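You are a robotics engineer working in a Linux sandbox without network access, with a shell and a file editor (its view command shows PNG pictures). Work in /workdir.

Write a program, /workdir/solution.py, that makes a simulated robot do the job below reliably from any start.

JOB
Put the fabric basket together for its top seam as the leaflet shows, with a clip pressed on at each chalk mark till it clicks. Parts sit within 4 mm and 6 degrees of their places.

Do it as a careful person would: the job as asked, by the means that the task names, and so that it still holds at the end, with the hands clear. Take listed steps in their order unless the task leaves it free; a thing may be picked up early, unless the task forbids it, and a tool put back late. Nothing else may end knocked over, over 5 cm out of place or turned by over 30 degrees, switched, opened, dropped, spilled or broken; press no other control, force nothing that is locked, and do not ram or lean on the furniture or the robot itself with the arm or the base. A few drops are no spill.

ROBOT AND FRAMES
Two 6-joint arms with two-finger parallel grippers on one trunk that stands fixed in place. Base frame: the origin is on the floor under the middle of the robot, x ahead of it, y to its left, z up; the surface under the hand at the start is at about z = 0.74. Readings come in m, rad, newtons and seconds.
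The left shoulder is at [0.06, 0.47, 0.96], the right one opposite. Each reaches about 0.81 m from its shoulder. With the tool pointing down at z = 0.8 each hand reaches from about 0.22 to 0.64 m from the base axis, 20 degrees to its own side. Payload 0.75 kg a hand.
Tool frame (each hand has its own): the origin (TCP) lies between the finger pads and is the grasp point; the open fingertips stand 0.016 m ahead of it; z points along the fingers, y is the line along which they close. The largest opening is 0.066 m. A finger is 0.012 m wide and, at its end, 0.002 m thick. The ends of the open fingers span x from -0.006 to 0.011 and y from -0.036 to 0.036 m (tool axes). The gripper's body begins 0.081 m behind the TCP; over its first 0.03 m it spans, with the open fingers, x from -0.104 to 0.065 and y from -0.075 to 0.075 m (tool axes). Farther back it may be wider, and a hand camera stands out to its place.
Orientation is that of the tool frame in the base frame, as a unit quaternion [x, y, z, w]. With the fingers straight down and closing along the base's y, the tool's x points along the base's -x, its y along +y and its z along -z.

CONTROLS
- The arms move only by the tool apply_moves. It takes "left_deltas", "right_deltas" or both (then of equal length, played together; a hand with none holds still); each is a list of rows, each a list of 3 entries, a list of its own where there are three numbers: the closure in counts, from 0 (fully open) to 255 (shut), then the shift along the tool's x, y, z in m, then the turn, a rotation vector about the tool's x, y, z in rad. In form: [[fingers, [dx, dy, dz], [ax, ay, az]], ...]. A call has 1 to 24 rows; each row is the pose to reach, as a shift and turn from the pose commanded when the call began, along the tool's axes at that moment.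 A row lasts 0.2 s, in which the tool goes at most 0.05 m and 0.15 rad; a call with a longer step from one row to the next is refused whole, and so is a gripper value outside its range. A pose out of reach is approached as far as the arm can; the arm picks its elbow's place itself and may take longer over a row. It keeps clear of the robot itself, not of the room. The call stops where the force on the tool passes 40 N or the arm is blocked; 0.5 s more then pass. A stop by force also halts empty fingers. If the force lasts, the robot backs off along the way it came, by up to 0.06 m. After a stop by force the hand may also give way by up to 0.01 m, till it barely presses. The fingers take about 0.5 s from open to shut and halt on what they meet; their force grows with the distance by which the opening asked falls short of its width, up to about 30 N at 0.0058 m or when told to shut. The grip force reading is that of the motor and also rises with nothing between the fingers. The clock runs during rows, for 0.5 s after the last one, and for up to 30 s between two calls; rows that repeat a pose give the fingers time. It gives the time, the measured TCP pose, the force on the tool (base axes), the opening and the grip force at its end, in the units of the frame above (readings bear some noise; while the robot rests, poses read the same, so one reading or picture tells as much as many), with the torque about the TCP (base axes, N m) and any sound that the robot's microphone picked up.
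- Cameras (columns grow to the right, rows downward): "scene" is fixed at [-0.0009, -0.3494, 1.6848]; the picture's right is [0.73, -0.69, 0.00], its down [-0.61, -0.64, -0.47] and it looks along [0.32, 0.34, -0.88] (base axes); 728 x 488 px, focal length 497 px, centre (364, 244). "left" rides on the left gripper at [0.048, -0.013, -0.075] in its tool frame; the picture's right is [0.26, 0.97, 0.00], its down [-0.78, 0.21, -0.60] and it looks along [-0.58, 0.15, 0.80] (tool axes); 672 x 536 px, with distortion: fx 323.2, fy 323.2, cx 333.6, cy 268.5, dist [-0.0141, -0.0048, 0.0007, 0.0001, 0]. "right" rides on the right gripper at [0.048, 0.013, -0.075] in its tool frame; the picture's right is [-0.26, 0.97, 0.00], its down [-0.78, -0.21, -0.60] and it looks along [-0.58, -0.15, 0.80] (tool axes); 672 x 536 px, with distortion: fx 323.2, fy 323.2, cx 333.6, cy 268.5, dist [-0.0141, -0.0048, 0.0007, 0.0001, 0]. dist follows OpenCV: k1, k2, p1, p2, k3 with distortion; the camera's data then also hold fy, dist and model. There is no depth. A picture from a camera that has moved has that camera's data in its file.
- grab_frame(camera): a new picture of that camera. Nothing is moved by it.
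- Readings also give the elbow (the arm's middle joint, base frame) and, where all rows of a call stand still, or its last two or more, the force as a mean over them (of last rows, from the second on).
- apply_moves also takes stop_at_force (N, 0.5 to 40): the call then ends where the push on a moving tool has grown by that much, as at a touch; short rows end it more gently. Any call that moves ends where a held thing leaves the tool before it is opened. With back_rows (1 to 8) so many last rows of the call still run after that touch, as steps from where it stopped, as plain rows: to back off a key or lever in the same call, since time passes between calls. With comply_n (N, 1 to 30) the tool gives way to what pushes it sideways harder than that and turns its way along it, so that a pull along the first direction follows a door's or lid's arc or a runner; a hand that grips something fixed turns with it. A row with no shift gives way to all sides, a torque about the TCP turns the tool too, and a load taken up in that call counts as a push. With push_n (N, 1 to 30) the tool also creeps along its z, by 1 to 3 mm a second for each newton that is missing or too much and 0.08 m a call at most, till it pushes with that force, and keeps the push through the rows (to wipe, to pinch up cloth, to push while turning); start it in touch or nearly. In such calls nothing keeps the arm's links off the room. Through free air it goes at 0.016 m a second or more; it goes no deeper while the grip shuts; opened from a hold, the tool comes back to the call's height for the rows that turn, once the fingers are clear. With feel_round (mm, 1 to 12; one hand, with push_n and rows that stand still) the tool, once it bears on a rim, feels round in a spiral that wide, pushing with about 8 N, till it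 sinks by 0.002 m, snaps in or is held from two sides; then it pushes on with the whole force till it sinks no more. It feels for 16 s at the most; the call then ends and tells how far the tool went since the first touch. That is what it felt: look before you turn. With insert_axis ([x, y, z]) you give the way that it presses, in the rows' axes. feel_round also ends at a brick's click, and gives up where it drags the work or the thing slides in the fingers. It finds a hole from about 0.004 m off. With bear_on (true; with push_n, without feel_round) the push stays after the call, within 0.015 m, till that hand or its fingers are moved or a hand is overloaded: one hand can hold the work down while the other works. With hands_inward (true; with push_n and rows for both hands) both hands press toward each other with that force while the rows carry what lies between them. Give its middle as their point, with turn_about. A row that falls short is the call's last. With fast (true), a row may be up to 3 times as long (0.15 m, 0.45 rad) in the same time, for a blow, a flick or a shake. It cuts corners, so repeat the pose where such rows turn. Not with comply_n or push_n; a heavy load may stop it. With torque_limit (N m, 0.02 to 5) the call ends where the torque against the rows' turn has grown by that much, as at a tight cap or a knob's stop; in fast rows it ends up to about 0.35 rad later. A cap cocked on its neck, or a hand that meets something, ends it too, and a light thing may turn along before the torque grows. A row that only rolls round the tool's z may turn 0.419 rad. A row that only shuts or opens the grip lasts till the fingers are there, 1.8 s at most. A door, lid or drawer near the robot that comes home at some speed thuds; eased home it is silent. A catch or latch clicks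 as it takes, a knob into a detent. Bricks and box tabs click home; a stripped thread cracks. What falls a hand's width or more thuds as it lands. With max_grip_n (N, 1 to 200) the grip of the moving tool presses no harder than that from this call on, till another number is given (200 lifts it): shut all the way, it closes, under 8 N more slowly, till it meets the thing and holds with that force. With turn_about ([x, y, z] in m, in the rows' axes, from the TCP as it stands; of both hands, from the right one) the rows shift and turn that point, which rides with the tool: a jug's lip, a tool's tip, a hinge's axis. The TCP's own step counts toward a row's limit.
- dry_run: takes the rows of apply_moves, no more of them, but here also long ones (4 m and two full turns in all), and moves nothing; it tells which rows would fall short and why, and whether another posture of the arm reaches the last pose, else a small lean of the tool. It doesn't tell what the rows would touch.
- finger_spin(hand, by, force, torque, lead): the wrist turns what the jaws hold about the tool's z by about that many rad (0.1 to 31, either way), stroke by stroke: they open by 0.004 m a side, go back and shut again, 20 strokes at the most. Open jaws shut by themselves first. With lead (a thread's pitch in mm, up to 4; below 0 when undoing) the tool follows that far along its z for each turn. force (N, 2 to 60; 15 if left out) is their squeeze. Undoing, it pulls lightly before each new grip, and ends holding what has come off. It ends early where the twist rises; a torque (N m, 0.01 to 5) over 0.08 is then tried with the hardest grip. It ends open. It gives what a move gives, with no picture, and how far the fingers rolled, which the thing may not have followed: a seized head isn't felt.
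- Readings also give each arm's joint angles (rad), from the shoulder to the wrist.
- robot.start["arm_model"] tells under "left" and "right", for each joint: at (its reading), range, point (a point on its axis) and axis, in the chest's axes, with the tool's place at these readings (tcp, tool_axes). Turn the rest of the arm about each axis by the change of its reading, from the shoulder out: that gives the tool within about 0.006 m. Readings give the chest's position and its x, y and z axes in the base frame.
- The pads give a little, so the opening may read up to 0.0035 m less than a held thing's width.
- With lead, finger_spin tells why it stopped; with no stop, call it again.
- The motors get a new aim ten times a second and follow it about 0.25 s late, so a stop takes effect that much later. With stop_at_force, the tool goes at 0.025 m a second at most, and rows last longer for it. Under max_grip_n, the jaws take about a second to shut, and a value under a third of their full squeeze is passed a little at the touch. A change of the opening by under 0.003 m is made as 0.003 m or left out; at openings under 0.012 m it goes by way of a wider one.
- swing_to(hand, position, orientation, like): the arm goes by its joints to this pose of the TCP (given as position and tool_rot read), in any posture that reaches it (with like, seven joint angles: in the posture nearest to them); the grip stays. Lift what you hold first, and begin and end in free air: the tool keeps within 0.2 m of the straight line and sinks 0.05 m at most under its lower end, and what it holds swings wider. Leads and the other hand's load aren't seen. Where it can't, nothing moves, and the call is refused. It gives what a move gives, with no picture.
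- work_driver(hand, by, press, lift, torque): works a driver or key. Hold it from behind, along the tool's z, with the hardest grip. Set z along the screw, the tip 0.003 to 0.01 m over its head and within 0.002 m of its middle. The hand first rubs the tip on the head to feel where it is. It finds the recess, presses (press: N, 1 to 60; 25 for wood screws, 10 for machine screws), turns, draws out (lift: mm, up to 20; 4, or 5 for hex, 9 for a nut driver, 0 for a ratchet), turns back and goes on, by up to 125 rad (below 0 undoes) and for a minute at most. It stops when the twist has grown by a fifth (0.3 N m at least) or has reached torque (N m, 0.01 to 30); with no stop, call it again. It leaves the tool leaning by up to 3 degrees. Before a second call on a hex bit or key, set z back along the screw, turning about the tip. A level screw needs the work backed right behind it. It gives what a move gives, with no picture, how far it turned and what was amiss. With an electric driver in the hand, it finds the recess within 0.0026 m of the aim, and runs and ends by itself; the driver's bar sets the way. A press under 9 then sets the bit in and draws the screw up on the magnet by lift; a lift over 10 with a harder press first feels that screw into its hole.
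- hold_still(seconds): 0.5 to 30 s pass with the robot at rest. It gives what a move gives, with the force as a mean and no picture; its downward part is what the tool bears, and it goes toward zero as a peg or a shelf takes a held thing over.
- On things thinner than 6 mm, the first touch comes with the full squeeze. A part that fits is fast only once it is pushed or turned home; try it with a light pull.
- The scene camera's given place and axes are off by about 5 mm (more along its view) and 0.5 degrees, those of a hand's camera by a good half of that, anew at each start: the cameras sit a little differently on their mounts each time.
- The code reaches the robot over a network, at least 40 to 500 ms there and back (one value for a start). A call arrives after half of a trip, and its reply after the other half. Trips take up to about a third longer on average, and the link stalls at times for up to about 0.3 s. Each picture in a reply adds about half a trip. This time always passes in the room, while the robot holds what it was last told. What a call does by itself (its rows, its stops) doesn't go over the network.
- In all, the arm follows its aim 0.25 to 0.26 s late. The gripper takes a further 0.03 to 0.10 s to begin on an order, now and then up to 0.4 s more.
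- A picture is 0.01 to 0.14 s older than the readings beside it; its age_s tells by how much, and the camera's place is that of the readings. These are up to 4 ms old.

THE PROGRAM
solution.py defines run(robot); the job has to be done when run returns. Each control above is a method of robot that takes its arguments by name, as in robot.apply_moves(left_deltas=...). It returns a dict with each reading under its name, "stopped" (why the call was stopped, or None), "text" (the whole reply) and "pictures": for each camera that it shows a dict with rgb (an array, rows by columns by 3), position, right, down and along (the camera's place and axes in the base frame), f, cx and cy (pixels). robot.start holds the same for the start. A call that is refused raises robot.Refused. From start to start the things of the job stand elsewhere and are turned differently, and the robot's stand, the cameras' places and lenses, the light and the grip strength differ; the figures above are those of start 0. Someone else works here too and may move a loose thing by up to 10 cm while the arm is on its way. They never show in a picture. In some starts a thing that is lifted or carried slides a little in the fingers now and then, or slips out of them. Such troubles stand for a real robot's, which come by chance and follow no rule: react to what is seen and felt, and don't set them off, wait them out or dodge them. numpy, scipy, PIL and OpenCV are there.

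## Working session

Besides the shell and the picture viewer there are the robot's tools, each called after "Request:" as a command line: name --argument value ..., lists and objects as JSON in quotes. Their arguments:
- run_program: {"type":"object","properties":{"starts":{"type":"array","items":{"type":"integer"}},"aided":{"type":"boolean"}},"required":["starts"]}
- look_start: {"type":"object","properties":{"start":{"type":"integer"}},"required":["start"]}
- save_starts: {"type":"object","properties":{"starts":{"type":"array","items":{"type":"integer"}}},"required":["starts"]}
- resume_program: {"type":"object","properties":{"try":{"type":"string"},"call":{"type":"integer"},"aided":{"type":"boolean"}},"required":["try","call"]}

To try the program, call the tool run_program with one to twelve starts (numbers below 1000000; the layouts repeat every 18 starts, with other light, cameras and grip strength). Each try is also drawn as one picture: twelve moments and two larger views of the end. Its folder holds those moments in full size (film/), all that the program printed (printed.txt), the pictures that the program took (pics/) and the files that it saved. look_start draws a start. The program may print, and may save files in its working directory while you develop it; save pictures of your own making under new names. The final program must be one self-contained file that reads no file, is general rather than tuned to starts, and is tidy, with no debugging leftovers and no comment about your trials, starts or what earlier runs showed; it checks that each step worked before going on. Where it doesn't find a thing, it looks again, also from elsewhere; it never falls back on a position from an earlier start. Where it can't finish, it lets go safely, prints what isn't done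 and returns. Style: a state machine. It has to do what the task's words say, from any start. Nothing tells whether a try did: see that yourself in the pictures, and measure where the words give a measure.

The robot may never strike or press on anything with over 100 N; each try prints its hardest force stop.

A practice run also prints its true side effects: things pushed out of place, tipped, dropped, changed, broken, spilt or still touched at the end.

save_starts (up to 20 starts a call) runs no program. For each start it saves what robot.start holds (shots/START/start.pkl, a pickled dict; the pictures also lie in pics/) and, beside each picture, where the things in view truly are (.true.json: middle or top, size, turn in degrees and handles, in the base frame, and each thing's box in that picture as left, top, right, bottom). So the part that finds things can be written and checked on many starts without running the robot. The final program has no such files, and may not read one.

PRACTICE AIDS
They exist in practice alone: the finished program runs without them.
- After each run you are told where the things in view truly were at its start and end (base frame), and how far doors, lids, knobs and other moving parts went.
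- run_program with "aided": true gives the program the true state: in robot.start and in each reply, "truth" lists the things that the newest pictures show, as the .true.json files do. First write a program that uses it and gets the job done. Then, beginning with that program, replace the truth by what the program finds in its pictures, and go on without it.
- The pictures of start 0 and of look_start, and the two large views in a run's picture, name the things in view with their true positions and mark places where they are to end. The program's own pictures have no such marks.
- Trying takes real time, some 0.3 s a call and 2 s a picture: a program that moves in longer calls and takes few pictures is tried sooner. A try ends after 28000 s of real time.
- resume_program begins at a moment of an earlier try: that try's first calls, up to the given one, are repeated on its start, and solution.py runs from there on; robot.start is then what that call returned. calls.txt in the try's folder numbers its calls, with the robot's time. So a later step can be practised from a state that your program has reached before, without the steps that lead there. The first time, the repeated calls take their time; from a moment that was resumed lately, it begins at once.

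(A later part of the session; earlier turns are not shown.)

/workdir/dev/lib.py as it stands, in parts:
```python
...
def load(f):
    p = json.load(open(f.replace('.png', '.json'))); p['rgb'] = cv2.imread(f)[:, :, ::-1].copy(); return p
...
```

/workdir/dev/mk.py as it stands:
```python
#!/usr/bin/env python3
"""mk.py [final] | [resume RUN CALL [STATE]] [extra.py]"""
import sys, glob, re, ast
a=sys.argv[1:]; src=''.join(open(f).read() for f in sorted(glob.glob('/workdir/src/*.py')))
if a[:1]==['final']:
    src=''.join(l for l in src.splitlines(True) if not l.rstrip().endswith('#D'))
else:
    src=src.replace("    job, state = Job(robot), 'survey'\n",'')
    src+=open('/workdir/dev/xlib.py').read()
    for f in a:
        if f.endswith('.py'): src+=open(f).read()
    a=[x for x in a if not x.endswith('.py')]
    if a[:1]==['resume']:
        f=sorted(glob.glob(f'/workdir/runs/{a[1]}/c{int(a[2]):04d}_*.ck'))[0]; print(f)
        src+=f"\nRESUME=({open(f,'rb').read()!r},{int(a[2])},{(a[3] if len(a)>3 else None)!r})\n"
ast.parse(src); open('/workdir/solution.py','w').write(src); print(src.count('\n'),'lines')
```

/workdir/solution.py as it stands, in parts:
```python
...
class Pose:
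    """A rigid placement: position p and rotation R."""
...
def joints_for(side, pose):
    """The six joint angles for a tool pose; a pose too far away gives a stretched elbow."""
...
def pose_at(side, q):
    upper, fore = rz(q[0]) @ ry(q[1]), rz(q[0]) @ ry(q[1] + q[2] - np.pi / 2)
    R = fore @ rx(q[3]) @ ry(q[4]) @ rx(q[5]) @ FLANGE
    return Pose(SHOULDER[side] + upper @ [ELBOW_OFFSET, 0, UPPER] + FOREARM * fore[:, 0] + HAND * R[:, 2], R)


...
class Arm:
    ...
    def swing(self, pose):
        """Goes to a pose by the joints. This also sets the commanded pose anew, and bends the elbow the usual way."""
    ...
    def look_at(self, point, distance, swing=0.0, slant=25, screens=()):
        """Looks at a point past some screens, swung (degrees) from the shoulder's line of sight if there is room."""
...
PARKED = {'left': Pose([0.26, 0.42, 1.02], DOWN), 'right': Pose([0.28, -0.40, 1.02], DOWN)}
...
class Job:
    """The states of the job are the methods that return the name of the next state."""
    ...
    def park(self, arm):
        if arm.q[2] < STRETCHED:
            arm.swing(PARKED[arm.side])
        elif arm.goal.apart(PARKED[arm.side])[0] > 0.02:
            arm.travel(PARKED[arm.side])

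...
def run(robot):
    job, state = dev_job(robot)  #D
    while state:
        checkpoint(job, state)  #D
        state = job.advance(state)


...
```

```bash
cd /workdir && sed -n 481,970p src/g_job.py
```

```text
    def sheet_plans(self, sheet, pose, basket, leeway):
        """Grips from which the camera sees the sheet's leading corner, with its way round in the wall; best first."""
        arm, options = self.right, []
        obstacles = [(SIDE_WALL, flat(*self.place['rack'].p))]
        for tilt, extra in product((0, 10, 20, 28, 35), (0, 0.0008)):
            lead = 0.036 + (0.0018 + extra) * tilt * (sheet.height + 0.085) / 0.177
            along = max(sheet.length / 2 - lead, -0.022 if sheet.model is HANDLE else 0.02 - sheet.length / 2)
            hold = pinch([along, 0, sheet.height - 0.003 - 10 * along ** 2 * (sheet.model is HANDLE)], 0, rad(tilt))
            for start, wall in product((pose, pose * HALF_TURN), (sheet.wall, sheet.wall * HALF_TURN)):
                end = basket * wall * Pose([0, 0, RIM]) * hold
                room = arm.leeway(start * hold, (start * hold).shifted(0, 0, 0.035), end.shifted(0, 0, 0.03),
                                  end.shifted(0, 0, max(0.02 - sheet.height, sheet.level - RIM)))
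                if room > leeway and clearance(end, AJAR, obstacles) > 0:
                    options.append((min(room, 0.18) - (0.003 + extra) * tilt, start, hold, wall))
        return [option[1:] for option in sorted(options, key=lambda option: -option[0])]

    def take_sheet(self):
        arm, sheet = self.right, self.scene.sheets[0]
        arm.fingers(OPEN)
        if self.setbacks:
            self.locate(arm, RACK_PART, 0.3)
        middle = (self.place['rack'] * sheet.in_rack)([0, 0, 0.6 * sheet.height])
        shot = arm.look_at(middle, 0.23, 20 * (self.setbacks % 3), 35)
        rack = fit_outline(shot, RACK, self.place['rack'], (0.004, 0.004, 0.002, 0.006, 0.006, 0.02), (12, 5),
                           self.scene.waiting())
        log('  rack', f'{rack.share:.2f}', rack.count, pv(self.place['rack'].inv() * rack.pose))  #D
        self.place['rack'] = upright(rack.pose, TABLE)
        slot = rack.pose * sheet.in_rack
        fit = fit_outline(shot, sheet.model, slot, (0.006, 0.001, 0.001, 0.03, 0.005, 0.006), (16, 6),
                          self.scene.waiting()[1:] + [(RACK, rack.pose)], pivot=(0, 0, 0.01))
        log('  sheet', f'{fit.share:.2f}', fit.count, pv(slot.inv() * fit.pose))  #D
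        draw(shot, [rack, fit], 'sheet')  #D
        if rack.share < 0.45 or fit.share < 0.45:
            raise Setback(f'the {sheet.name} is not in its slot')
        pose = upright(slot * Pose(slot.inv()(fit.pose([0, 0, 0.01])) * [1, 0.5, 0]))
        plans = self.sheet_plans(sheet, pose, self.place['shell'], -0.04)
        if not plans:
            raise Blocked(f'the {sheet.name} is out of reach')
        pose, hold, self.target = plans[0]
        arm.fingers(0.03)
        arm.travel(arm.raised(pose * hold, (pose * hold).p[2] + 0.04))
        self.grasp(arm, sheet.model, pose, hold, 0.002)
        got = arm.held.inv()
        arm.held = Pose(got.p * [1, 0, 1], ry(turn_of(got.R @ hold.R.T)[1]) @ hold.R).inv()
        arm.rise(0.035, 0.006)
        log('      lifted', (arm.now.p - arm.goal.p) * 1000, arm.force)  #D
        return 'put_sheet'

    def see_gap(self, shot):
        """Refits the basket to the part of its rim where the held sheet's leading corner goes."""
        arm, sheet = self.right, self.scene.sheets[0]
        spot = self.target([sheet.length / 2 - 0.0006 * slope(arm.held), 0, RIM])
        fit = match_rim(shot, self.place['shell'], spot, [(arm.load, arm.now * arm.held)])
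        log('  gap', f'{fit.share:.2f}', fit.count, self.target.R.T @ (self.place['shell'].inv() * fit.pose).p * 1000)  #D
        draw(shot, [Fit(arm.now * arm.held), fit], 'over')  #D
        if fit.share > 0.6 and fit.count > 12:
            self.place['shell'] = fit.pose

    def over_gap(self, ahead, height, out=0.0, tilt=SHEET_TILT, sway=0.0):
        """The tool pose that has the held sheet's leading corner at a place over its gap, and its far end tilted up.

        It is tilted further if the arm can't reach otherwise.
        """
        arm, sheet = self.right, self.scene.sheets[0]
        out += (0, 0, 0.0008, -0.0008)[self.setbacks % 4]
        corner = self.place['shell'] * self.target * flat(sheet.length / 2 + ahead, out, RIM + height, sway)
        tools = (corner * Pose(R=ry(tilt + more)) * sheet.corner.inv() * arm.held.inv()
                 for more in np.arange(0, 0.25, 0.01))
        return max(tools, key=lambda tool: min(arm.leeway(tool), -0.035))

    def off_gap(self):
        """How far the held sheet's leading corner lies to the side of where it should."""
        arm, corner = self.right, (self.right.held * self.scene.sheets[0].corner).p
        off = (self.over_gap(0, 0)(corner) - arm.now(corner)) @ (self.place['shell'] * self.target).R
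        log('   miss', off * 1000)  #D
        return abs(off[1])

    def put_sheet(self):
        """Lines the tilted sheet's leading corner up over its gap."""
        arm, sheet = self.right, self.scene.sheets[0]

        def arrive(*where):
            across = np.diag([0.3, 1, 0.3]) @ (self.place['shell'] * self.target).R.T
            arm.arrive(self.over_gap(*where), (arm.held * sheet.corner).p, 0.0004, across, 0.018, 4)
            return arm.look()

        arm.travel(self.over_gap(-0.003, 0.02, 0.04 * np.sign(self.target.inv().p[1])), 0.03)
        shot = arm.look()
        self.basket_in(shot, arm)
        self.see_held(arm, shot, SHEET_PLAY)
        shot = arrive(-0.003, 0.007, 0.011)
        self.see_held(arm, shot, SHEET_PLAY, 0.75)
        self.see_gap(shot)
        for _ in range(3):
            self.see_gap(arrive(-0.003, 0.003))
            if self.off_gap() < 0.0006:
                break
        return 'lower_sheet'

    def thread(self, ahead, sway):
        """Lowers the sheet by small steps till its far end is in the gap too; tells whether it has met nothing."""
        arm, sheet = self.right, self.scene.sheets[0]
        arm.line(self.over_gap(ahead, -0.005, sway=sway), step=0.0015)
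        for depth in SHEET_TILT * sheet.length + np.array([0.001, 0.004, 0.007, 0.01]):
            arm.line(self.over_gap(ahead, -depth, sway=sway), step=0.0015)
            log('      step', ahead, sway, (arm.now.p - arm.goal.p) * 1000, arm.force)  #D
            if arm.now.p[2] - arm.goal.p[2] > 0.0012 and arm.force[2] > 5.8:
                return False
        return True

    def lower_sheet(self):
        """The sheet goes in by its leading corner and slides up to the rib there.

        If its far end then meets the rim, it is tried a little to either side. At last it is set level.
        """
        arm, sheet = self.right, self.scene.sheets[0]
        arm.sink(arm.goal.shifted(0, 0, -0.008), step=0.0015)
        threaded = self.thread(0.002, 0) or any(self.thread(0.003, sway) for sway in (0.02, -0.02, 0.04, -0.04))
        shot = arm.look()
        self.see_gap(shot)
        need = 0.75 if sheet.model is HANDLE else 0
        if not threaded or self.see_held(arm, shot, SHEET_PLAY, need) > rad(2) or self.off_gap() > 0.003:
            raise Blocked(f'the {sheet.name} has missed its gap')
        depth = self.lowest(lambda d: self.over_gap(0, -d, tilt=0), np.arange(RIM - sheet.level - 0.002, 0, -0.001))
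        with suppress(Blocked):
            arm.sink(self.over_gap(0, -0.012 - SHEET_TILT * sheet.length, tilt=0), self.over_gap(0, -depth, tilt=0),
                     step=0.004, stop_at_force=14)
        if sheet.model is not HANDLE:
            self.let_sink(arm)
        arm.fingers(AJAR)
        self.withdraw(arm)
        return 'check_sheet'

    def check_sheet(self):
        arm, sheet = self.right, self.scene.sheets[0]
        if sheet.model is HANDLE:
            basket = self.place['shell']
            home = basket * sheet.home
            shot = arm.look_at(home([0, 0, 0.05]), 0.22, 0, 45)
            basket = self.basket_in(shot, arm).pose
            home = basket * sheet.home
            spread = (0.002, 0.0005, 0.004, 0.03, 0.05, 0.005)
            fit = max((fit_outline(shot, HANDLE, home.shifted(0, 0, z), spread, (14, 6), [(BASKET, basket)],
                                   pivot=(0, 0, 0.03)) for z in (0, 0.009, 0.018)), key=Fit.merit)
            log('  check', f'{fit.share:.2f}', fit.count, pv(home.inv() * fit.pose))  #D
            draw(shot, [fit], 'check')  #D
            if fit.share < 0.55:
                raise Setback('the handle is not seen in its place')
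            tops = np.array([[-0.02, 0, 0.1], [0.02, 0, 0.1]])
            if (fit.pose(tops) - home(tops))[:, 2].max() > 0.0055 + 0.0005 * self.setbacks:
                self.tamp(arm, fit.pose, home, tops)
                raise Setback('the handle sat too high')
        else: draw(arm.look(), [], 'after')  #D
        tell('stiff', 'handle', 'shell')  #D
        self.scene.fitted.append((sheet.model, sheet.home))
        self.scene.sheets.pop(0)
        self.scene.spots.clear()
        return self.next_step()

    # ------------------------------------------------------------ states: clips

    def see_clips(self, point, distance, swing):
        """Looks at a part of the table and notes the loose clips there."""
        scene, shot = self.scene, self.right.look_at(point, distance, swing, 15, [PLATE])
        fast = [pose(CLIP_MIDDLE) for model, pose in scene.fittings(self.place['shell']) if model is CLIP]
        for spot in green_spots(shot):
            x, y, _ = self.place['rack'].inv()(spot)
            on_rim = any(np.linalg.norm(np.cross(p - shot.camera.p, unit(spot - shot.camera.p))) < 0.022 for p in fast)
            known = any(np.linalg.norm(spot - p) <= 0.018 for p in scene.spots)
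            in_view = shot.sample(shot.free, shot.project(spot[None]))[0]
            if -0.25 < x < 0.17 and -0.43 < y < 0.4 and in_view and not on_rim and not known:
                scene.spots.append(spot)
        log('  spots', np.round(np.array(scene.spots).reshape(-1, 3)[:, :2] * 1000).tolist())  #D
        draw(shot, [], 'spots')  #D

    def find_clips(self):
        scene, rack = self.scene, self.place['rack']
        self.park(self.left)
        self.right.fingers(OPEN)
        self.locate(self.right, RACK_PART, 0.3)
        scene.spots.clear()
        for x, y in CLIP_VIEWS:
            self.see_clips(rack([x, y, 0.02]), 0.28, 40 * (self.setbacks % 3))
        if not scene.spots and scene.on_bench:
            raise Setback('no loose clip is found')
        scene.spots.sort(key=lambda p: np.linalg.norm(p - self.place['shell'].p))
        return 'take_clip' if scene.on_bench else 'choose_bench'

    def way_to(self, tool, obstacles, spare=0.0):
        """The pose, set off or leant aside if need be, in which the fingers can close on a clip; none without room."""
        if abs(tool.R[2, 1]) > 0.2 or slope(tool) > 56 or self.right.leeway(tool, tool.shifted(0, 0, 0.03)) < 0.03:
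            return None
        ways = (tool * Pose(FINGERTIP + [0, y, 0], rx(lean)) * Pose(-FINGERTIP)
                for lean in (0, 0.2, -0.2)[:3 if spare < 0 else 1] for y in (0, 0.003, -0.003))
        return next((w for w in ways if clearance(w, AJAR, obstacles) > spare and self.right.leeway(w) > 0), None)

    def seat_for(self, hold, obstacles, spare):
        """The next seat, the way round that suits a grip best; none for a grip that can't press the clip on."""
        if abs(hold.R[1, 1]) < 0.9 or slope(hold) > 28 or not self.scene.on_bench:
            return None
        seats = [self.scene.seats[0] * flip for flip in FLIPS]
        tools = [self.place['shell'] * seat * hold for seat in seats]
        merits = [min(self.right.leeway(tool, tool.shifted(0, 0, 0.045)) / 10, clearance(tool, AJAR, obstacles) - spare)
                  for tool in tools]
        return seats[np.argmax(merits)] if max(merits) > 0 else None

    def free_places(self, near):
        """Places on the table and the rack where a clip can be put down, the best first."""
        rack, basket = self.place['rack'], self.place['shell']
        table = product(np.arange(-0.15, 0.06, 0.025), (0.19, 0.22, 0.25, -0.185, -0.22, -0.26, -0.3), [0])
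        lanes = [(x, y, z) for x, z in ((-0.18, 0), (-0.078, 0.008), (-0.02, 0.008))
                 for y in np.arange(-0.1, 0.13, 0.02)]

        def free(p):
            return (all(np.linalg.norm((p - q)[:2]) > 0.04 for q in self.scene.spots if q is not near)
                    and all((np.abs(b.inv()(p)[:2]) > [0.18, 0.11]).any() for b in (basket, self.bench)))

        def cost(p):
            return np.linalg.norm((p - near)[:2]) + 20 * (p[2] - TABLE) + 3 * max(0, rack.p[0] - 0.12 - p[0])

        return sorted(filter(free, rack(list(table) + lanes)), key=cost)

    def rest_finder(self, obstacles, near):
        """A function that gives, for a grip and a stage, a pose in which the clip can be put down and taken on."""
        places, leeway = self.free_places(near), self.right.leeway
        has_way = lru_cache(None)(lambda tool: self.way_to(tool, obstacles))

        @lru_cache(None)
        def berths(stage, place):
            poses = [flat(*places[place], yaw) * ATTITUDES[STAGES[stage][0]] for yaw in rad(np.arange(0, 360, 15))]
            pairs = [(pose, pose * grip) for pose, grip in product(poses, onward_grips(stage))]
            return [(pose, onward) for pose, onward in pairs if leeway(onward) > 0.1]

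        def rest_for(hold, stage):
            flips = [flip for flip in FLIPS if can_rest(ATTITUDES[STAGES[stage][0]] * flip, hold)]
            for place in range(len(places) if flips else 0):
                options = [(leeway(pose * flip * hold, onward), pose * flip, onward)
                           for pose, onward in berths(stage, place) for flip in flips]
                for room, pose, onward in sorted(options, key=lambda option: -option[0]):
                    if room > 0.1 and has_way(onward) and self.way_to(pose * hold, obstacles):
                        return pose
            return None

        return rest_for

    def clip_plan(self, pose, spot):
        """The grip that brings a loose clip nearest to being pressed on, and the pose from which the fingers close.

        A tight grip is put up with if it saves a stage, and the more readily once a clip has been put down.
        """
        arm, obstacles, plans = self.right, self.scene.obstacles(self.right, spot), {}
        rest_for = self.rest_finder(obstacles, spot)

        def cost(plan):
            hold, way = plan
            repeats = sum((np.array(tool.apart(pose * hold)) < [0.02, 0.4]).all() for tool in self.tried)
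            return (max(slope(pose * hold), slope(hold) - 7) + 100 * max(0, 0.15 - arm.leeway(pose * hold))
                    + np.dot([4000, 200], hold.apart(way)) + 15 * repeats)

        for spare in (0, -0.003):
            ways = [(hold, self.way_to(pose * hold, obstacles, spare)) for hold in CLIP_GRIPS]
            plans[spare] = sorted(((hold, pose.inv() * way) for hold, way in ways if way), key=cost)

        def serves(hold, stage, spare):
            if stage < 0:
                return slope(hold) < 21 and self.seat_for(hold, obstacles, 0.003 + spare)
            return rest_for(hold, stage)

        tight = 500 if self.effort < 4 else 150
        for stage, spare in sorted(product(range(-1, len(STAGES)), plans), key=lambda x: x[0] - tight * x[1]):
            plan = next((p for p in plans[spare] if serves(p[0], stage, spare)), None)
            if plan:
                return plan
        raise Setback('there is no room to take this clip')

    def see_clip(self, spot):
        """Looks closely from two sides at the clip near a spot."""
        scene, rack = self.scene, self.place['rack']
        screens = [(BASKET_BULK, self.place['shell']), PLATE]
        shots = [self.right.look_at(spot, 0.15, swing + 30 * (self.setbacks % 3), 45, screens) for swing in (-40, 40)]
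        nearest = [min(green_spots(shot), key=lambda p: np.linalg.norm(p - spot), default=UP) for shot in shots]
        centre = np.mean([spot] + 2 * [p for p in nearest if np.linalg.norm(p - spot) < 0.03], 0)
        clip = match_clip(shots, centre, rack, screens + [(RACK, rack)])
        for shot in shots: draw(shot, [], 'clip')  #D
        log('  clip', clip.attitude, pp(clip.base), f'{clip.share:.2f}', (centre - spot) * 1000)  #D
        if clip.share < 0.6:
            scene.spots.pop()
            raise Setback('there is no clip at this spot')
        spot[:2] = clip.middle[:2]
        scene.spots[:] = [p for p in scene.spots if p is spot or np.linalg.norm(p - spot) > 0.018]
        return clip

    def take_clip(self):
        arm, scene = self.right, self.scene
        if not scene.spots:
            return 'find_clips'
        spot = scene.spots[0]
        scene.spots.append(scene.spots.pop(0))
        arm.fingers(OPEN)
        clip = self.see_clip(spot)
        hold, way = self.clip_plan(clip.pose, spot)
        log('  grip', pv(way), round(slope(clip.pose * hold)), round(slope(hold)))  #D
        self.tried.append(clip.pose * hold)
        above = (clip.pose * way).shifted(0, 0, 0.028)
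        arm.fingers(AJAR)
        arm.travel(above.shifted(0, 0, 0.015))
        arm.arrive(above, FINGERTIP, 0.002, rise=0.015, tries=2)
        shot = arm.look()
        clip = pinpoint_clip(shot, clip, [(RACK, self.place['rack'])])
        log('  before', pp(clip.base), f'{clip.share:.2f}')  #D
        draw(shot, [], 'before')  #D
        if clip.share < 0.45:
            raise Setback('the clip is no longer there')
        width = 0.014 if abs(hold.R[0, 1]) > 0.9 else 0.012 if slope(hold) < 21 else 0.016
        self.grasp(arm, CLIP, clip.pose, way, width, 0.022, 0.0015)
        self.hold = hold * Pose((arm.held * hold).inv().p * [1, 0, 1])
        self.planned, arm.held = hold, self.hold.inv()
        scene.spots.pop()
        arm.rise(0.028, 0.006)
        return 'press_clip'

    def rest_clip(self):
        """Puts the clip down to grip it anew; at worst where it lay."""
        arm, rest_for = self.right, self.rest_finder(self.scene.obstacles(self.right), self.source.p)
        rests = (rest_for(self.planned, stage) for stage in range(len(STAGES)))
        target = next(filter(None, rests), self.source * arm.held)
        log('  rest', pp(target), round(slope(target * arm.held.inv())))  #D
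        arm.travel(target.shifted(0, 0, 0.025) * arm.held.inv())
        self.note_fall(CLIP, target)
        arm.arrive(target.shifted(0, 0, 0.005) * arm.held.inv(), arm.held.p, 0.0015)
        arm.line(target.shifted(0, 0, -0.0005) * arm.held.inv(), step=0.0015)
        log('      down', (arm.now.p - arm.goal.p) * 1000, arm.force)  #D
        roomy = (gap for gap in (0.032, 0.029, AJAR) if clearance(arm.now, gap, [(RACK, self.place['rack'])]) > 0)
        arm.fingers(next(roomy, 0.023))
        if self.effort > 15:
            self.scene.spots.append(self.scene.spots.pop(0))
        arm.rise(0.035, 0.006)
        return 'take_clip' if self.scene.on_bench else 'choose_bench'

    def press_clip(self):
        """Lines the clip up over its mark and presses till it clicks; a grip that doesn't serve is changed first."""
        arm, scene = self.right, self.scene
        seat = self.seat_for(arm.held.inv(), scene.obstacles(arm), -0.003)
        if not seat or self.failed == 'press_clip' and self.setbacks % 2 == 0:
            self.failed = None
            return 'rest_clip'

        def tool(height):
            return (self.place['shell'] * seat).shifted(0, 0, height) * arm.held.inv()

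        arm.travel(tool(0.043))
        for slack in (1, 1, 1.2, 1.4, 1.6):
            shot = arm.look()
            fit = held_clip(shot, arm.now, self.hold.inv())
            log('  in hand', f'{fit.share:.2f}', fit.count, pv(self.hold * arm.now.inv() * fit.pose), 'tilt', round(np.degrees(fit.pose.tilt)), true_clip(fit.pose))  #D
            if fit.share < 0.5:
                draw(shot, [fit], 'lost')  #D
                raise Setback('the clip does not sit in the hand as it should')
            arm.held = arm.now.inv() * fit.pose
            basket = self.basket_in(shot, arm)
            self.place['shell'] = match_marks(shot, basket.pose, scene.seats)
            log('  marks', (basket.pose.inv() * self.place['shell']).p[0] * 1000)  #D
            draw(shot, [fit, basket], 'over')  #D
            miss = (self.place['shell'] * seat).inv() * arm.now * arm.held
            log('   miss', pv(miss))  #D
            centred = (np.abs(miss.p - [0, 0, 0.023]) < slack * np.array([0.0013, 0.001, 0.003])).all()
            if centred and miss.apart(Pose())[1] < 0.04:
                break
            if miss.tilt > 0.25:
                return 'rest_clip'
            arm.arrive(tool(0.023), arm.held.p, 0.0008)
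        else:
            raise Setback('the clip does not come over its mark')
        arm.heard = ''
        arm.sink(tool(0.012), step=0.003)
        for depth in (0.001, 0.003, 0.005):
            arm.line(tool(-depth), step=0.003)
            log('      down', (arm.now.p - arm.goal.p) * 1000, arm.force)  #D
            if arm.force[2] > 4.5:
                break
        if arm.now.p[2] - arm.goal.p[2] > 0.0075:
            raise Blocked('the clip does not go down over the wall')
        for force in (14, 21, 27):
            arm.press(0.6 * force, 0.85 * force, force, force)
            log('      press', force, (arm.now.p - arm.goal.p) * 1000, arm.force, arm.heard)  #D
            if 'snap' in arm.heard:
                break
        arm.press(0.5 * force, 0.2 * force, 0)
        if 'snap' not in arm.heard:
            raise Setback('the clip has not clicked')
        scene.fitted.append((CLIP, scene.seats.pop(0)))
        arm.fingers(AJAR)
        arm.rise(0.035)
        return self.next_step()

    # ------------------------------------------------------------ states: setbacks and the end

    def recover(self):
        """Backs off and notes where a lost part fell; then the failed step is tried again, from its pick if need be."""
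        for arm in self.scene.arms:
            if arm.load and not arm.holding:
                self.note_fall(arm.load, arm.now * arm.held)
            if not arm.holding:
                arm.fingers(max(AJAR, arm.gap))
            if arm.goal.p[2] < 1.0:
                arm.rise(0.03)
        if not any(arm.holding for arm in self.scene.arms) and self.failed in LOST:
            return LOST[self.failed]
        if self.failed == 'put_insert' and not self.astray and self.setbacks % 2 == 0:
            self.put_back(self.left)
            return 'take_insert'
        self.failed = AGAIN.get(self.failed, self.failed)
        return 'find_basket' if self.failed in NEEDS_BASKET and (self.astray or self.setbacks % 3 == 0) else self.failed

    def put_back(self, arm):
        """Sets the load down where it was gripped."""
        arm.travel(arm.raised(self.source, self.source.p[2] + 0.04))
        with suppress(Blocked):
            arm.line(self.source, step=0.004, stop_at_force=12)
        arm.fingers(max(AJAR, arm.gap))
        self.withdraw(arm)

    def note_fall(self, model, pose):
        if model is CLIP:
            self.scene.spots.insert(0, np.r_[pose(CLIP_MIDDLE)[:2], TABLE + 0.021])
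        for part in (LINING_PART, PAD_PART, BASKET_PART):
            if model is part.model:
                self.place[part.name] = upright(pose, part.level)

    def find_basket(self):
        self.park(self.left)
        self.locate(self.right, self.scene.basket, 0.3)
        if self.scene.inserts:
            self.place['shell'] = self.skew * self.place['shell']
            self.park(self.right)
        return self.failed

    def finish(self):
        for arm in self.scene.arms:
            arm.fingers(OPEN)
            self.park(arm)
        tell('clip', 'shell')  #D

    def give_up(self):
        """Puts back what a hand still holds, and gets the hands clear."""
        print('Not done:', ', '.join(self.scene.undone()) or 'parking the hands')
        for arm in self.scene.arms:
            with suppress(Setback):
                if arm.holding:
                    self.put_back(arm)
            with suppress(Setback):
                arm.fingers(max(AJAR, arm.gap))
                self.withdraw(arm)
                self.park(arm)

    def advance(self, state):
        """Runs a state, and gives the next one."""
        self.effort += 1
        try:
            return getattr(self, state if self.setbacks < 9 and self.effort < 60 else 'give_up')()
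        except Setback as trouble:
            print(f'Setback in {state}: {trouble}')
            log(f'SETBACK in {state}: {trouble}')  #D
            self.setbacks, self.astray = self.setbacks + 1, isinstance(trouble, Astray)
            if state not in ('recover', 'find_basket'):
                self.failed = state
            return 'recover'


# After a setback: the state to go back to with the part still in the hand, and the one if it has been lost.
AGAIN = {'lower_lining': 'put_insert', 'lower_pad': 'put_insert', 'lower_sheet': 'put_sheet'}
LOST = {'put_insert': 'take_insert', 'lower_lining': 'check_insert', 'lower_pad': 'check_insert',
        'put_basket': 'take_basket', 'put_sheet': 'take_sheet', 'lower_sheet': 'check_sheet',
        'rest_clip': 'take_clip', 'press_clip': 'take_clip'}
NEEDS_BASKET = ('put_insert', 'put_sheet', 'check_sheet', 'press_clip')


def run(robot):
    job, state = Job(robot), 'survey'
    job, state = dev_job(robot)  #D
    while state:
        checkpoint(job, state)  #D
        state = job.advance(state)
```

```bash
cd /workdir && cat runs/049_start4142/printed.txt | head; grep -n -i -B3 -A6 "setback\|fallen" runs/049_start4142/log.txt | cut -c1-200 | head -50
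```

```text
Setback in survey: the arm has fallen short
17-[12]   learn [ 459.24 -258.83  740.78] yaw 0.0 lean [0.12 0.03] [ 0.   -0.39  0.99  0.93 -2.88 -2.67]
18-[14]   mount right [ 1.33 -0.83  0.93]
19-[14]   locate shell 0 0.99 248 [485.69  40.42 738.92] yaw -73.4 lean [-0.67  0.02]
20:[17] SETBACK in survey: the arm has fallen short
21-[17] STATE recover t=40
22-[17] STATE survey t=40
23-[20]   locate rack 0 0.78 255 [ 462.13 -258.8   740.8 ] yaw -0.1 lean [0.18 0.14]
24-[20]   learn [ 462.1  -258.54  740.62] yaw -0.1 lean [0.15 0.09] [ 0.   -0.44  1.1   0.95 -2.99 -2.71]
25-[22]   locate rack 0 0.67 195 [ 461.99 -259.34  739.78] yaw -0.0 lean [ 0.31 -0.18]
26-[22]   learn [ 461.82 -259.67  739.78] yaw -0.1 lean [ 0.28 -0.16] [ 0.   -0.54  1.23  0.92 -3.05 -2.61]
```

```bash
cd /workdir && head -22 runs/049_start4142/calls.txt | cut -c1-260; python3 - <<'E'
import pickle, numpy as np
np.set_printoptions(precision=3, suppress=True, linewidth=200)
m=pickle.load(open('runs/049_start4142/moves.pkl','rb'))
for x in m[:12]:
    n,side,aims,q,force,grip,want=x
    print(n,side,'aim0',aims[0],'aimN',aims[-1],'q',q,len(aims), force)
E
head -8 runs/049_start4142/log.txt; cat runs/049_start4142/printed.txt | head -5
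```

```text
1 3.5 s swing_to
2 5.6 s apply_moves
3 5.7 s grab_frame
4 9.1 s apply_moves
5 9.2 s grab_frame
6 13.7 s apply_moves
7 13.8 s grab_frame
8 19.9 s apply_moves
9 20.7 s apply_moves
10 20.9 s grab_frame
11 26.1 s apply_moves
12 26.2 s grab_frame
13 29.8 s apply_moves
14 29.9 s grab_frame
15 35.1 s apply_moves
16 38.3 s apply_moves
17 40.0 s swing_to
18 42.9 s swing_to
19 45.2 s apply_moves
20 45.3 s grab_frame
21 49.5 s apply_moves
22 49.7 s grab_frame
2 right aim0 [ 0.291  0.065  1.657 -0.002  1.435  0.289] aimN [0.733 0.157 1.702 0.004 1.297 0.694] q [ 0.734  0.147  1.705 -0.003  1.289  0.695] 8 [0.3 0.5 3.7]
4 right aim0 [0.733 0.157 1.702 0.004 1.297 0.694] aimN [0.626 0.1   1.752 0.004 1.284 0.699] q [ 0.627  0.115  1.746 -0.002  1.284  0.698] 5 [ 6.2  4.4 -0.5]
6 right aim0 [0.626 0.1   1.752 0.004 1.284 0.699] aimN [ 0.288  0.14   1.839  0.075  1.18  -1.096] q [ 0.292  0.134  1.831  0.069  1.184 -1.091] 17 [1.1 1.2 3. ]
8 right aim0 [ 0.288  0.14   1.839  0.075  1.18  -1.096] aimN [ 0.636  0.487  1.276 -0.017  1.429  1.765] q [ 0.633  0.486  1.274 -0.02   1.432  1.759] 25 [-6.9 -5.4 -1.9]
9 right aim0 [ 0.636  0.487  1.276 -0.017  1.429  1.765] aimN [ 0.636  0.487  1.276 -0.017  1.429  1.765] q [ 0.633  0.487  1.274 -0.02   1.432  1.759] 2 [-6.5 -5.2 -2. ]
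11 right aim0 [ 0.636  0.487  1.276 -0.017  1.429  1.765] aimN [ 0.744 -0.222  2.331 -0.239  0.763  0.618] q [ 0.742 -0.211  2.323 -0.246  0.765  0.623] 21 [ 5.6  3.7 -0.6]
13 right aim0 [ 0.744 -0.222  2.331 -0.239  0.763  0.618] aimN [ 0.973  0.57   1.046 -0.02   1.396  0.087] q [ 0.974  0.568  1.057 -0.038  1.395  0.094] 13 [-5.8 -8.8 -2.6]
15 right aim0 [ 0.973  0.57   1.046 -0.02   1.396  0.087] aimN [ 0.305 -0.419  2.107 -0.012  1.495  0.358] q [ 0.31  -0.418  2.106 -0.014  1.486  0.36 ] 16 [3.8 2.7 1.6]
16 left aim0 [-0.245 -0.502  2.18   0.     1.464 -0.245] aimN [-0.833  0.487  1.148  0.008  1.418 -0.038] q [-0.768  0.927  0.322  0.004  2.074 -0.059] 14 [ 24.3 -23.8  13.6]
19 right aim0 [ 0.305 -0.419  2.107 -0.012  1.495  0.358] aimN [ 0.656  0.171  1.66  -0.012  1.349  0.74 ] q [ 0.654  0.165  1.671 -0.015  1.347  0.742] 9 [-4.5 -3.9 -1.6]
21 right aim0 [ 0.656  0.171  1.66  -0.012  1.349  0.74 ] aimN [ 0.294  0.127  1.831  0.072  1.177 -1.05 ] q [ 0.298  0.139  1.822  0.066  1.183 -1.042] 17 [ 5.7  1.6 -0.3]
23 right aim0 [ 0.294  0.127  1.831  0.072  1.177 -1.05 ] aimN [ 0.641  0.483  1.283 -0.02   1.423  1.775] q [ 0.638  0.475  1.294 -0.024  1.417  1.77 ] 25 [-7.1 -6.4 -1.8]
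[0]   mount left [-4.97  0.64  2.99]
[0]   mount right [ 1.33 -0.83  0.93]
[0] STATE survey t=0
[3]   mount right [ 1.33 -0.83  0.92]
[3]   locate rack 0 0.76 250 [ 452.7  -277.28  743.57] yaw -2.5 lean [1.37 2.12]
[5]   mount right [ 1.33 -0.83  0.93]
[5]   locate rack 1 0.77 248 [ 452.71 -276.09  741.27] yaw -2.5 lean [1.75 2.16]
[5]   learn [ 466.23 -260.32  740.13] yaw -2.7 lean [0.09 0.1 ] [ 0.    0.45 -0.    0.72 -3.    0.01]
Setback in survey: the arm has fallen short
```

```bash
cd /workdir && python3 - <<'E'
import numpy as np, pickle
np.set_printoptions(precision=3, suppress=True, linewidth=200)
import solution as S
m=pickle.load(open('runs/049_start4142/moves.pkl','rb'))
for x in m:
    n,side,aims,q,force,grip,want=x
    if n==16:
        for a in aims: print(a, S.pose_at(side,a).p)
        print('read', S.pose_at(side,q).p, S.pose_at(side,q).R[:,2])
E
ls runs/049_start4142/pics | head -8; ls shots | head -50 | tr '\n' ' '
```

```text
[-0.24 -0.5   2.18  0.    1.46 -0.24] [0.26 0.42 1.02]
[-0.24 -0.5   2.18  0.    1.46 -0.24] [0.26 0.42 1.02]
[-0.3  -0.4   2.08  0.    1.46 -0.22] [0.29 0.4  1.03]
[-0.35 -0.31  1.99  0.    1.45 -0.2 ] [0.31 0.38 1.03]
[-0.41 -0.22  1.89  0.    1.45 -0.19] [0.33 0.35 1.04]
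[-0.46 -0.14  1.8   0.01  1.44 -0.17] [0.35 0.33 1.04]
[-0.51 -0.05  1.71  0.01  1.44 -0.15] [0.37 0.3  1.04]
[-0.57  0.04  1.61  0.01  1.44 -0.13] [0.38 0.27 1.03]
[-0.62  0.13  1.52  0.01  1.43 -0.11] [0.39 0.23 1.03]
[-0.67  0.22  1.43  0.01  1.43 -0.09] [0.4  0.2  1.02]
[-0.73  0.31  1.33  0.01  1.43 -0.08] [0.41 0.16 1.01]
[-0.78  0.4   1.24  0.01  1.42 -0.06] [0.41 0.13 0.99]
[-0.83  0.49  1.15  0.01  1.42 -0.04] [0.4  0.09 0.98]
[-0.83  0.49  1.15  0.01  1.42 -0.04] [0.4  0.09 0.98]
read [0.44 0.11 0.99] [-0.13  0.13 -0.98]
000_left.json
000_left.png
000_right.json
000_right.png
000_scene.json
000_scene.png
004_right.json
004_right.png
0 1 10 11 12 13 14 15 16 17 2 3 4 4142 5 6 7 8 9 
```

Request:
save_starts --starts '[4142]'

```text
shots/4142: start.pkl, pics/000_scene.true.json, pics/000_right.true.json, pics/000_left.true.json
```

```bash
cd /workdir && python3 - <<'E'
import numpy as np, pickle
import solution as S
np.set_printoptions(precision=3, suppress=True, linewidth=200)
from scipy.spatial.transform import Rotation
for st in ['4142']+[str(i) for i in range(18)]:
    s=pickle.load(open(f'shots/{st}/start.pkl','rb'))
    for side in ('left','right'):
        read=S.Pose(s[side+'_position'], Rotation.from_quat(s[side+'_tool_rot']).as_matrix())
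        q=S.joints_for(side,read)
        if st=='4142' or q[2]<0.7: print(st, side, np.array(s[side+'_joint angles']), q, np.array(s[side+'_position']))
E
```

```text
4142 left [1.026 1.018 0.    0.195 0.002 1.951 1.021] [-1.027  1.018  0.196  0.     1.951 -1.021] [ 0.351 -0.012  0.972]
4142 right [ 0.29   0.065  0.     1.656 -0.002  1.436  0.288] [ 0.291  0.065  1.657 -0.002  1.435  0.289] [ 0.417 -0.363  1.011]
2 left [1.025 0.998 0.    0.225 0.002 1.939 1.021] [-1.025  1.013  0.196 -0.001  1.954 -1.021] [ 0.352 -0.011  0.975]
13 left [0.995 0.728 0.    0.651 0.    1.784 0.988] [-0.994  0.727  0.651  0.     1.782 -0.988] [0.352 0.022 1.002]
14 left [1.019 0.874 0.    0.464 0.    1.824 1.012] [-1.019  0.874  0.463 -0.     1.823 -1.013] [ 0.352 -0.004  0.977]
17 left [1.108 0.632 0.    0.656 0.    1.873 1.101] [-1.108  0.631  0.658  0.     1.871 -1.102] [0.288 0.014 1.051]
```

```bash
cd /workdir && python3 dev/mk.py final && cp solution.py keep/final_049.py && python3 - <<'E'
s=open('solution.py').read()
i=s.index('def run(robot):')
s=s[:i]+'''def run(robot):
    job = Job(robot)
    arm = job.left
    take = arm.take
    def t(reply):
        take(reply)
        print(np.round(reply['left_joint angles'], 3), np.round(arm.q, 3), np.round(reply['left_position'], 3), reply['stopped'], reply['text'][:300].replace('\\n', ' | '))
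    arm.take = t
    job.park(arm)
    try:
        arm.look_at(np.array([0.485, 0.04, 0.79]), 0.3, 0, 30)
    except Setback as e:
        print(e)
'''
open('solution.py','w').write(s)
E
```

```text
2126 lines
```

Request:
run_program --starts '[4142]' --aided true

```text
start 4142: the program ran to its end; ended at 8 s after 3 calls; force stops 0; side effects: none; picture: runs/051_start4142/film.png
truly, at the start (base frame, m): basket shell middle [0.48, 0.038, 0.79], turned -73.0 degrees; striped lining middle [0.566, 0.418, 0.796], turned 138.0 degrees; base pad middle [0.379, 0.324, 0.765], turned -88.0 degrees; long stiffener middle [0.573, -0.198, 0.794], turned -90.0 degrees; short stiffener middle [0.572, -0.35, 0.777], turned -90.0 degrees; basket handle middle [0.469, -0.188, 0.8], turned -90.0 degrees; long stiffener middle [0.523, -0.198, 0.794], turned -90.0 degrees; short stiffener middle [0.522, -0.35, 0.777], turned -90.0 degrees; basket handle middle [0.469, -0.332, 0.8], turned -90.0 degrees; binding clip middle [0.38, -0.143, 0.764], turned -95.0 degrees; binding clip middle [0.409, -0.23, 0.769], turned -90.0 degrees; binding clip middle [0.409, -0.29, 0.769], turned -90.0 degrees; binding clip middle [0.375, -0.361, 0.764], turned 151.0 degrees; binding clip middle [0.322, -0.127, 0.764], turned 158.0 degrees; binding clip middle [0.319, -0.228, 0.764], turned -168.0 degrees; binding clip middle [0.292, -0.294, 0.749], turned -92.0 degrees
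truly, at the end (base frame, m): basket shell middle [0.48, 0.038, 0.79], turned -73.0 degrees; striped lining middle [0.566, 0.418, 0.796], turned 138.0 degrees; base pad middle [0.379, 0.324, 0.765], turned -88.0 degrees; long stiffener middle [0.573, -0.198, 0.794], turned -90.0 degrees; short stiffener middle [0.572, -0.35, 0.777], turned -90.0 degrees; basket handle middle [0.469, -0.188, 0.8], turned -90.0 degrees; long stiffener middle [0.523, -0.198, 0.794], turned -90.0 degrees; short stiffener middle [0.522, -0.35, 0.777], turned -90.0 degrees; basket handle middle [0.469, -0.332, 0.8], turned -90.0 degrees; binding clip middle [0.38, -0.143, 0.764], turned -95.0 degrees; binding clip middle [0.409, -0.23, 0.769], turned -90.0 degrees; binding clip middle [0.409, -0.29, 0.769], turned -90.0 degrees; binding clip middle [0.375, -0.361, 0.764], turned 151.0 degrees; binding clip middle [0.322, -0.127, 0.764], turned 158.0 degrees; binding clip middle [0.319, -0.228, 0.764], turned -168.0 degrees; binding clip middle [0.292, -0.294, 0.749], turned -92.0 degrees
[0.351 0.888 0.    0.058 0.003 2.208 0.358] [-3.510e-01  7.450e-01  3.450e-01 -2.000e-03  2.061e+00 -3.580e-01] [0.54  0.294 1.079] None time_s: 3.4 | left_position: [0.5401, 0.294, 1.0789] | left_tool_rot: [-0.003, 1.0, 0.001, -0.005] | left_wrist_force: [18.9, -6.6, 11.7] | left_ft_torque: [-0.1, -0.31, 0.05] | left_finger_gap: 0.066 | left_gripper_force: 0.2 | left_joint angles: [0.351, 0.888, 0.0, 0.058, 0.003, 2.208, 0.358] | left_elbow: [0.314
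[ 0.777  1.052  0.     0.079 -0.007  2.197  0.056] [-0.777  0.927  0.331  0.006  2.068 -0.058] [0.435 0.103 0.988] None time_s: 6.7 | left_position: [0.4348, 0.1031, 0.9885] | left_tool_rot: [0.349, 0.932, 0.04, -0.083] | left_wrist_force: [25.3, -24.8, 14.7] | left_ft_torque: [-0.61, -0.57, -0.01] | left_finger_gap: 0.066 | left_gripper_force: 0.1 | left_joint angles: [0.777, 1.052, 0.0, 0.079, -0.007, 2.197, 0.056] | left_elbow: [
[ 0.782  1.04   0.     0.119 -0.007  2.187  0.052] [-0.783  0.962  0.277  0.007  2.105 -0.055] [0.432 0.101 0.985] None time_s: 8.4 | left_position: [0.4319, 0.1014, 0.9849] | left_tool_rot: [0.353, 0.93, 0.044, -0.091] | left_wrist_force: [-0.8, 0.0, -6.6] | left_ft_torque: [-0.97, -1.02, 0.02] | left_finger_gap: 0.066 | left_gripper_force: 0.0 | left_joint angles: [0.782, 1.04, 0.0, 0.119, -0.007, 2.187, 0.052] | left_elbow: [0.26
the arm has fallen short
```

```bash
cd /workdir && python3 - <<'E'
s=open('keep/final_049.py').read()
i=s.index('def run(robot):')
s=s[:i]+'''def run(robot):
    job = Job(robot)
    arm = job.left
    take = arm.take
    def t(reply):
        take(reply)
        print(np.round(reply['left_joint angles'], 3), np.round(arm.q, 3), np.round(reply['left_position'], 3), reply['stopped'], [l[:300] for l in reply['text'].split('\\n') if not l.startswith(('left', 'right', 'chest'))])
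    arm.take = t
    for _ in range(3):
        arm.swing(PARKED['left'])
    try:
        arm.look_at(np.array([0.485, 0.04, 0.79]), 0.3, 0, 30)
    except Setback as e:
        print(e)
'''
open('solution.py','w').write(s)
E
```

```text
(no output)
```

Request:
run_program --starts '[4142]' --aided true

```text
start 4142: the program ran to its end; ended at 10 s after 5 calls; force stops 0; side effects: none; picture: runs/052_start4142/film.png
truly, at the start (base frame, m): basket shell middle [0.48, 0.038, 0.79], turned -73.0 degrees; striped lining middle [0.566, 0.418, 0.796], turned 138.0 degrees; base pad middle [0.379, 0.324, 0.765], turned -88.0 degrees; long stiffener middle [0.573, -0.198, 0.794], turned -90.0 degrees; short stiffener middle [0.572, -0.35, 0.777], turned -90.0 degrees; basket handle middle [0.469, -0.188, 0.8], turned -90.0 degrees; long stiffener middle [0.523, -0.198, 0.794], turned -90.0 degrees; short stiffener middle [0.522, -0.35, 0.777], turned -90.0 degrees; basket handle middle [0.469, -0.332, 0.8], turned -90.0 degrees; binding clip middle [0.38, -0.143, 0.764], turned -95.0 degrees; binding clip middle [0.409, -0.23, 0.769], turned -90.0 degrees; binding clip middle [0.409, -0.29, 0.769], turned -90.0 degrees; binding clip middle [0.375, -0.361, 0.764], turned 151.0 degrees; binding clip middle [0.322, -0.127, 0.764], turned 158.0 degrees; binding clip middle [0.319, -0.228, 0.764], turned -168.0 degrees; binding clip middle [0.292, -0.294, 0.749], turned -92.0 degrees
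truly, at the end (base frame, m): basket shell middle [0.48, 0.038, 0.79], turned -73.0 degrees; striped lining middle [0.566, 0.418, 0.796], turned 138.0 degrees; base pad middle [0.379, 0.324, 0.765], turned -88.0 degrees; long stiffener middle [0.573, -0.198, 0.794], turned -90.0 degrees; short stiffener middle [0.572, -0.35, 0.777], turned -90.0 degrees; basket handle middle [0.469, -0.188, 0.8], turned -90.0 degrees; long stiffener middle [0.523, -0.198, 0.794], turned -90.0 degrees; short stiffener middle [0.522, -0.35, 0.777], turned -90.0 degrees; basket handle middle [0.469, -0.332, 0.8], turned -90.0 degrees; binding clip middle [0.38, -0.143, 0.764], turned -95.0 degrees; binding clip middle [0.409, -0.23, 0.769], turned -90.0 degrees; binding clip middle [0.409, -0.29, 0.769], turned -90.0 degrees; binding clip middle [0.375, -0.361, 0.764], turned 151.0 degrees; binding clip middle [0.322, -0.127, 0.764], turned 158.0 degrees; binding clip middle [0.319, -0.228, 0.764], turned -168.0 degrees; binding clip middle [0.292, -0.294, 0.749], turned -92.0 degrees
[3.530e-01 8.880e-01 0.000e+00 5.800e-02 2.000e-03 2.208e+00 3.580e-01] [-0.353  0.752  0.334 -0.     2.068 -0.359] [0.54  0.293 1.078] None ['time_s: 3.4']
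[3.540e-01 8.880e-01 0.000e+00 5.900e-02 2.000e-03 2.208e+00 3.580e-01] [-3.550e-01  7.500e-01  3.380e-01 -1.000e-03  2.067e+00 -3.590e-01] [0.539 0.292 1.079] None ['time_s: 4.2']
[3.540e-01 8.880e-01 0.000e+00 5.900e-02 2.000e-03 2.208e+00 3.580e-01] [-3.550e-01  7.500e-01  3.380e-01 -1.000e-03  2.067e+00 -3.590e-01] [0.539 0.292 1.079] None ['time_s: 5.1']
[ 0.77   1.049  0.     0.077 -0.007  2.197  0.056] [-0.769  0.932  0.313  0.006  2.078 -0.059] [0.438 0.106 0.99 ] None ['time_s: 8.3']
[ 0.771  1.031  0.     0.124 -0.005  2.187  0.056] [-0.771  0.961  0.267  0.007  2.114 -0.056] [0.436 0.106 0.988] None ['time_s: 10.1']
the arm has fallen short
```

```bash
cd /workdir && python3 - <<'E'
s=open('keep/final_049.py').read()
i=s.index('def run(robot):')
s=s[:i]+'''def run(robot):
    job = Job(robot)
    arm = job.left
    take = arm.take
    out = [round(robot.start['left_joint angles'][3], 3)]
    def t(reply):
        take(reply)
        out.append((round(reply['left_joint angles'][3], 3), round(reply['time_s'], 1)))
    arm.take = t
    for _ in range(5):
        arm.swing(PARKED['left'])
        if np.abs(arm.q - arm.aim).max() < 0.1:
            break
        arm.swing(arm.now)
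    print(out)
'''
open('solution.py','w').write(s)
E
```

```text
(no output)
```

Request:
save_starts --starts '[20,38,56,74,110,128,146,164,182,200,218,236,254,272,290,308,326,344,362,380]'

```text
shots/20: start.pkl, pics/000_scene.true.json, pics/000_right.true.json, pics/000_left.true.json
shots/38: start.pkl, pics/000_scene.true.json, pics/000_right.true.json, pics/000_left.true.json
shots/56: start.pkl, pics/000_scene.true.json, pics/000_right.true.json, pics/000_left.true.json
shots/74: start.pkl, pics/000_scene.true.json, pics/000_right.true.json, pics/000_left.true.json
shots/110: start.pkl, pics/000_scene.true.json, pics/000_right.true.json, pics/000_left.true.json
shots/128: start.pkl, pics/000_scene.true.json, pics/000_right.true.json, pics/000_left.true.json
shots/146: start.pkl, pics/000_scene.true.json, pics/000_right.true.json, pics/000_left.true.json
shots/164: start.pkl, pics/000_scene.true.json, pics/000_right.true.json, pics/000_left.true.json
shots/182: start.pkl, pics/000_scene.true.json, pics/000_right.true.json, pics/000_left.true.json
shots/200: start.pkl, pics/000_scene.true.json, pics/000_right.true.json, pics/000_left.true.json
shots/218: start.pkl, pics/000_scene.true.json, pics/000_right.true.json, pics/000_left.true.json
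shots/236: start.pkl, pics/000_scene.true.json, pics/000_right.true.json, pics/000_left.true.json
shots/254: start.pkl, pics/000_scene.true.json, pics/000_right.true.json, pics/000_left.true.json
shots/272: start.pkl, pics/000_scene.true.json, pics/000_right.true.json, pics/000_left.true.json
shots/290: start.pkl, pics/000_scene.true.json, pics/000_right.true.json, pics/000_left.true.json
shots/308: start.pkl, pics/000_scene.true.json, pics/000_right.true.json, pics/000_left.true.json
shots/326: start.pkl, pics/000_scene.true.json, pics/000_right.true.json, pics/000_left.true.json
shots/344: start.pkl, pics/000_scene.true.json, pics/000_right.true.json, pics/000_left.true.json
shots/362: start.pkl, pics/000_scene.true.json, pics/000_right.true.json, pics/000_left.true.json
shots/380: start.pkl, pics/000_scene.true.json, pics/000_right.true.json, pics/000_left.true.json
```

```bash
cd /workdir && python3 - <<'E'
import numpy as np, pickle
for st in [20, 38, 56, 74, 110, 128, 146, 164, 182, 200, 218, 236, 254, 272, 290, 308, 326, 344, 362, 380]:
    s=pickle.load(open(f'shots/{st}/start.pkl','rb'))
    print(st, s['left_joint angles'][3], s['right_joint angles'][3], end=' | ')
E
```

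```text
20 0.424 1.738 | 38 0.808 1.716 | 56 0.447 1.737 | 74 0.761 1.66 | 110 0.435 1.662 | 128 0.527 1.407 | 146 0.447 1.663 | 164 0.531 1.861 | 182 0.592 1.778 | 200 0.604 1.731 | 218 0.653 1.464 | 236 0.901 1.808 | 254 0.712 1.393 | 272 0.623 1.445 | 290 0.213 1.491 | 308 0.852 1.848 | 326 0.593 1.653 | 344 0.648 1.583 | 362 0.99 1.489 | 380 0.702 1.74 | 
```

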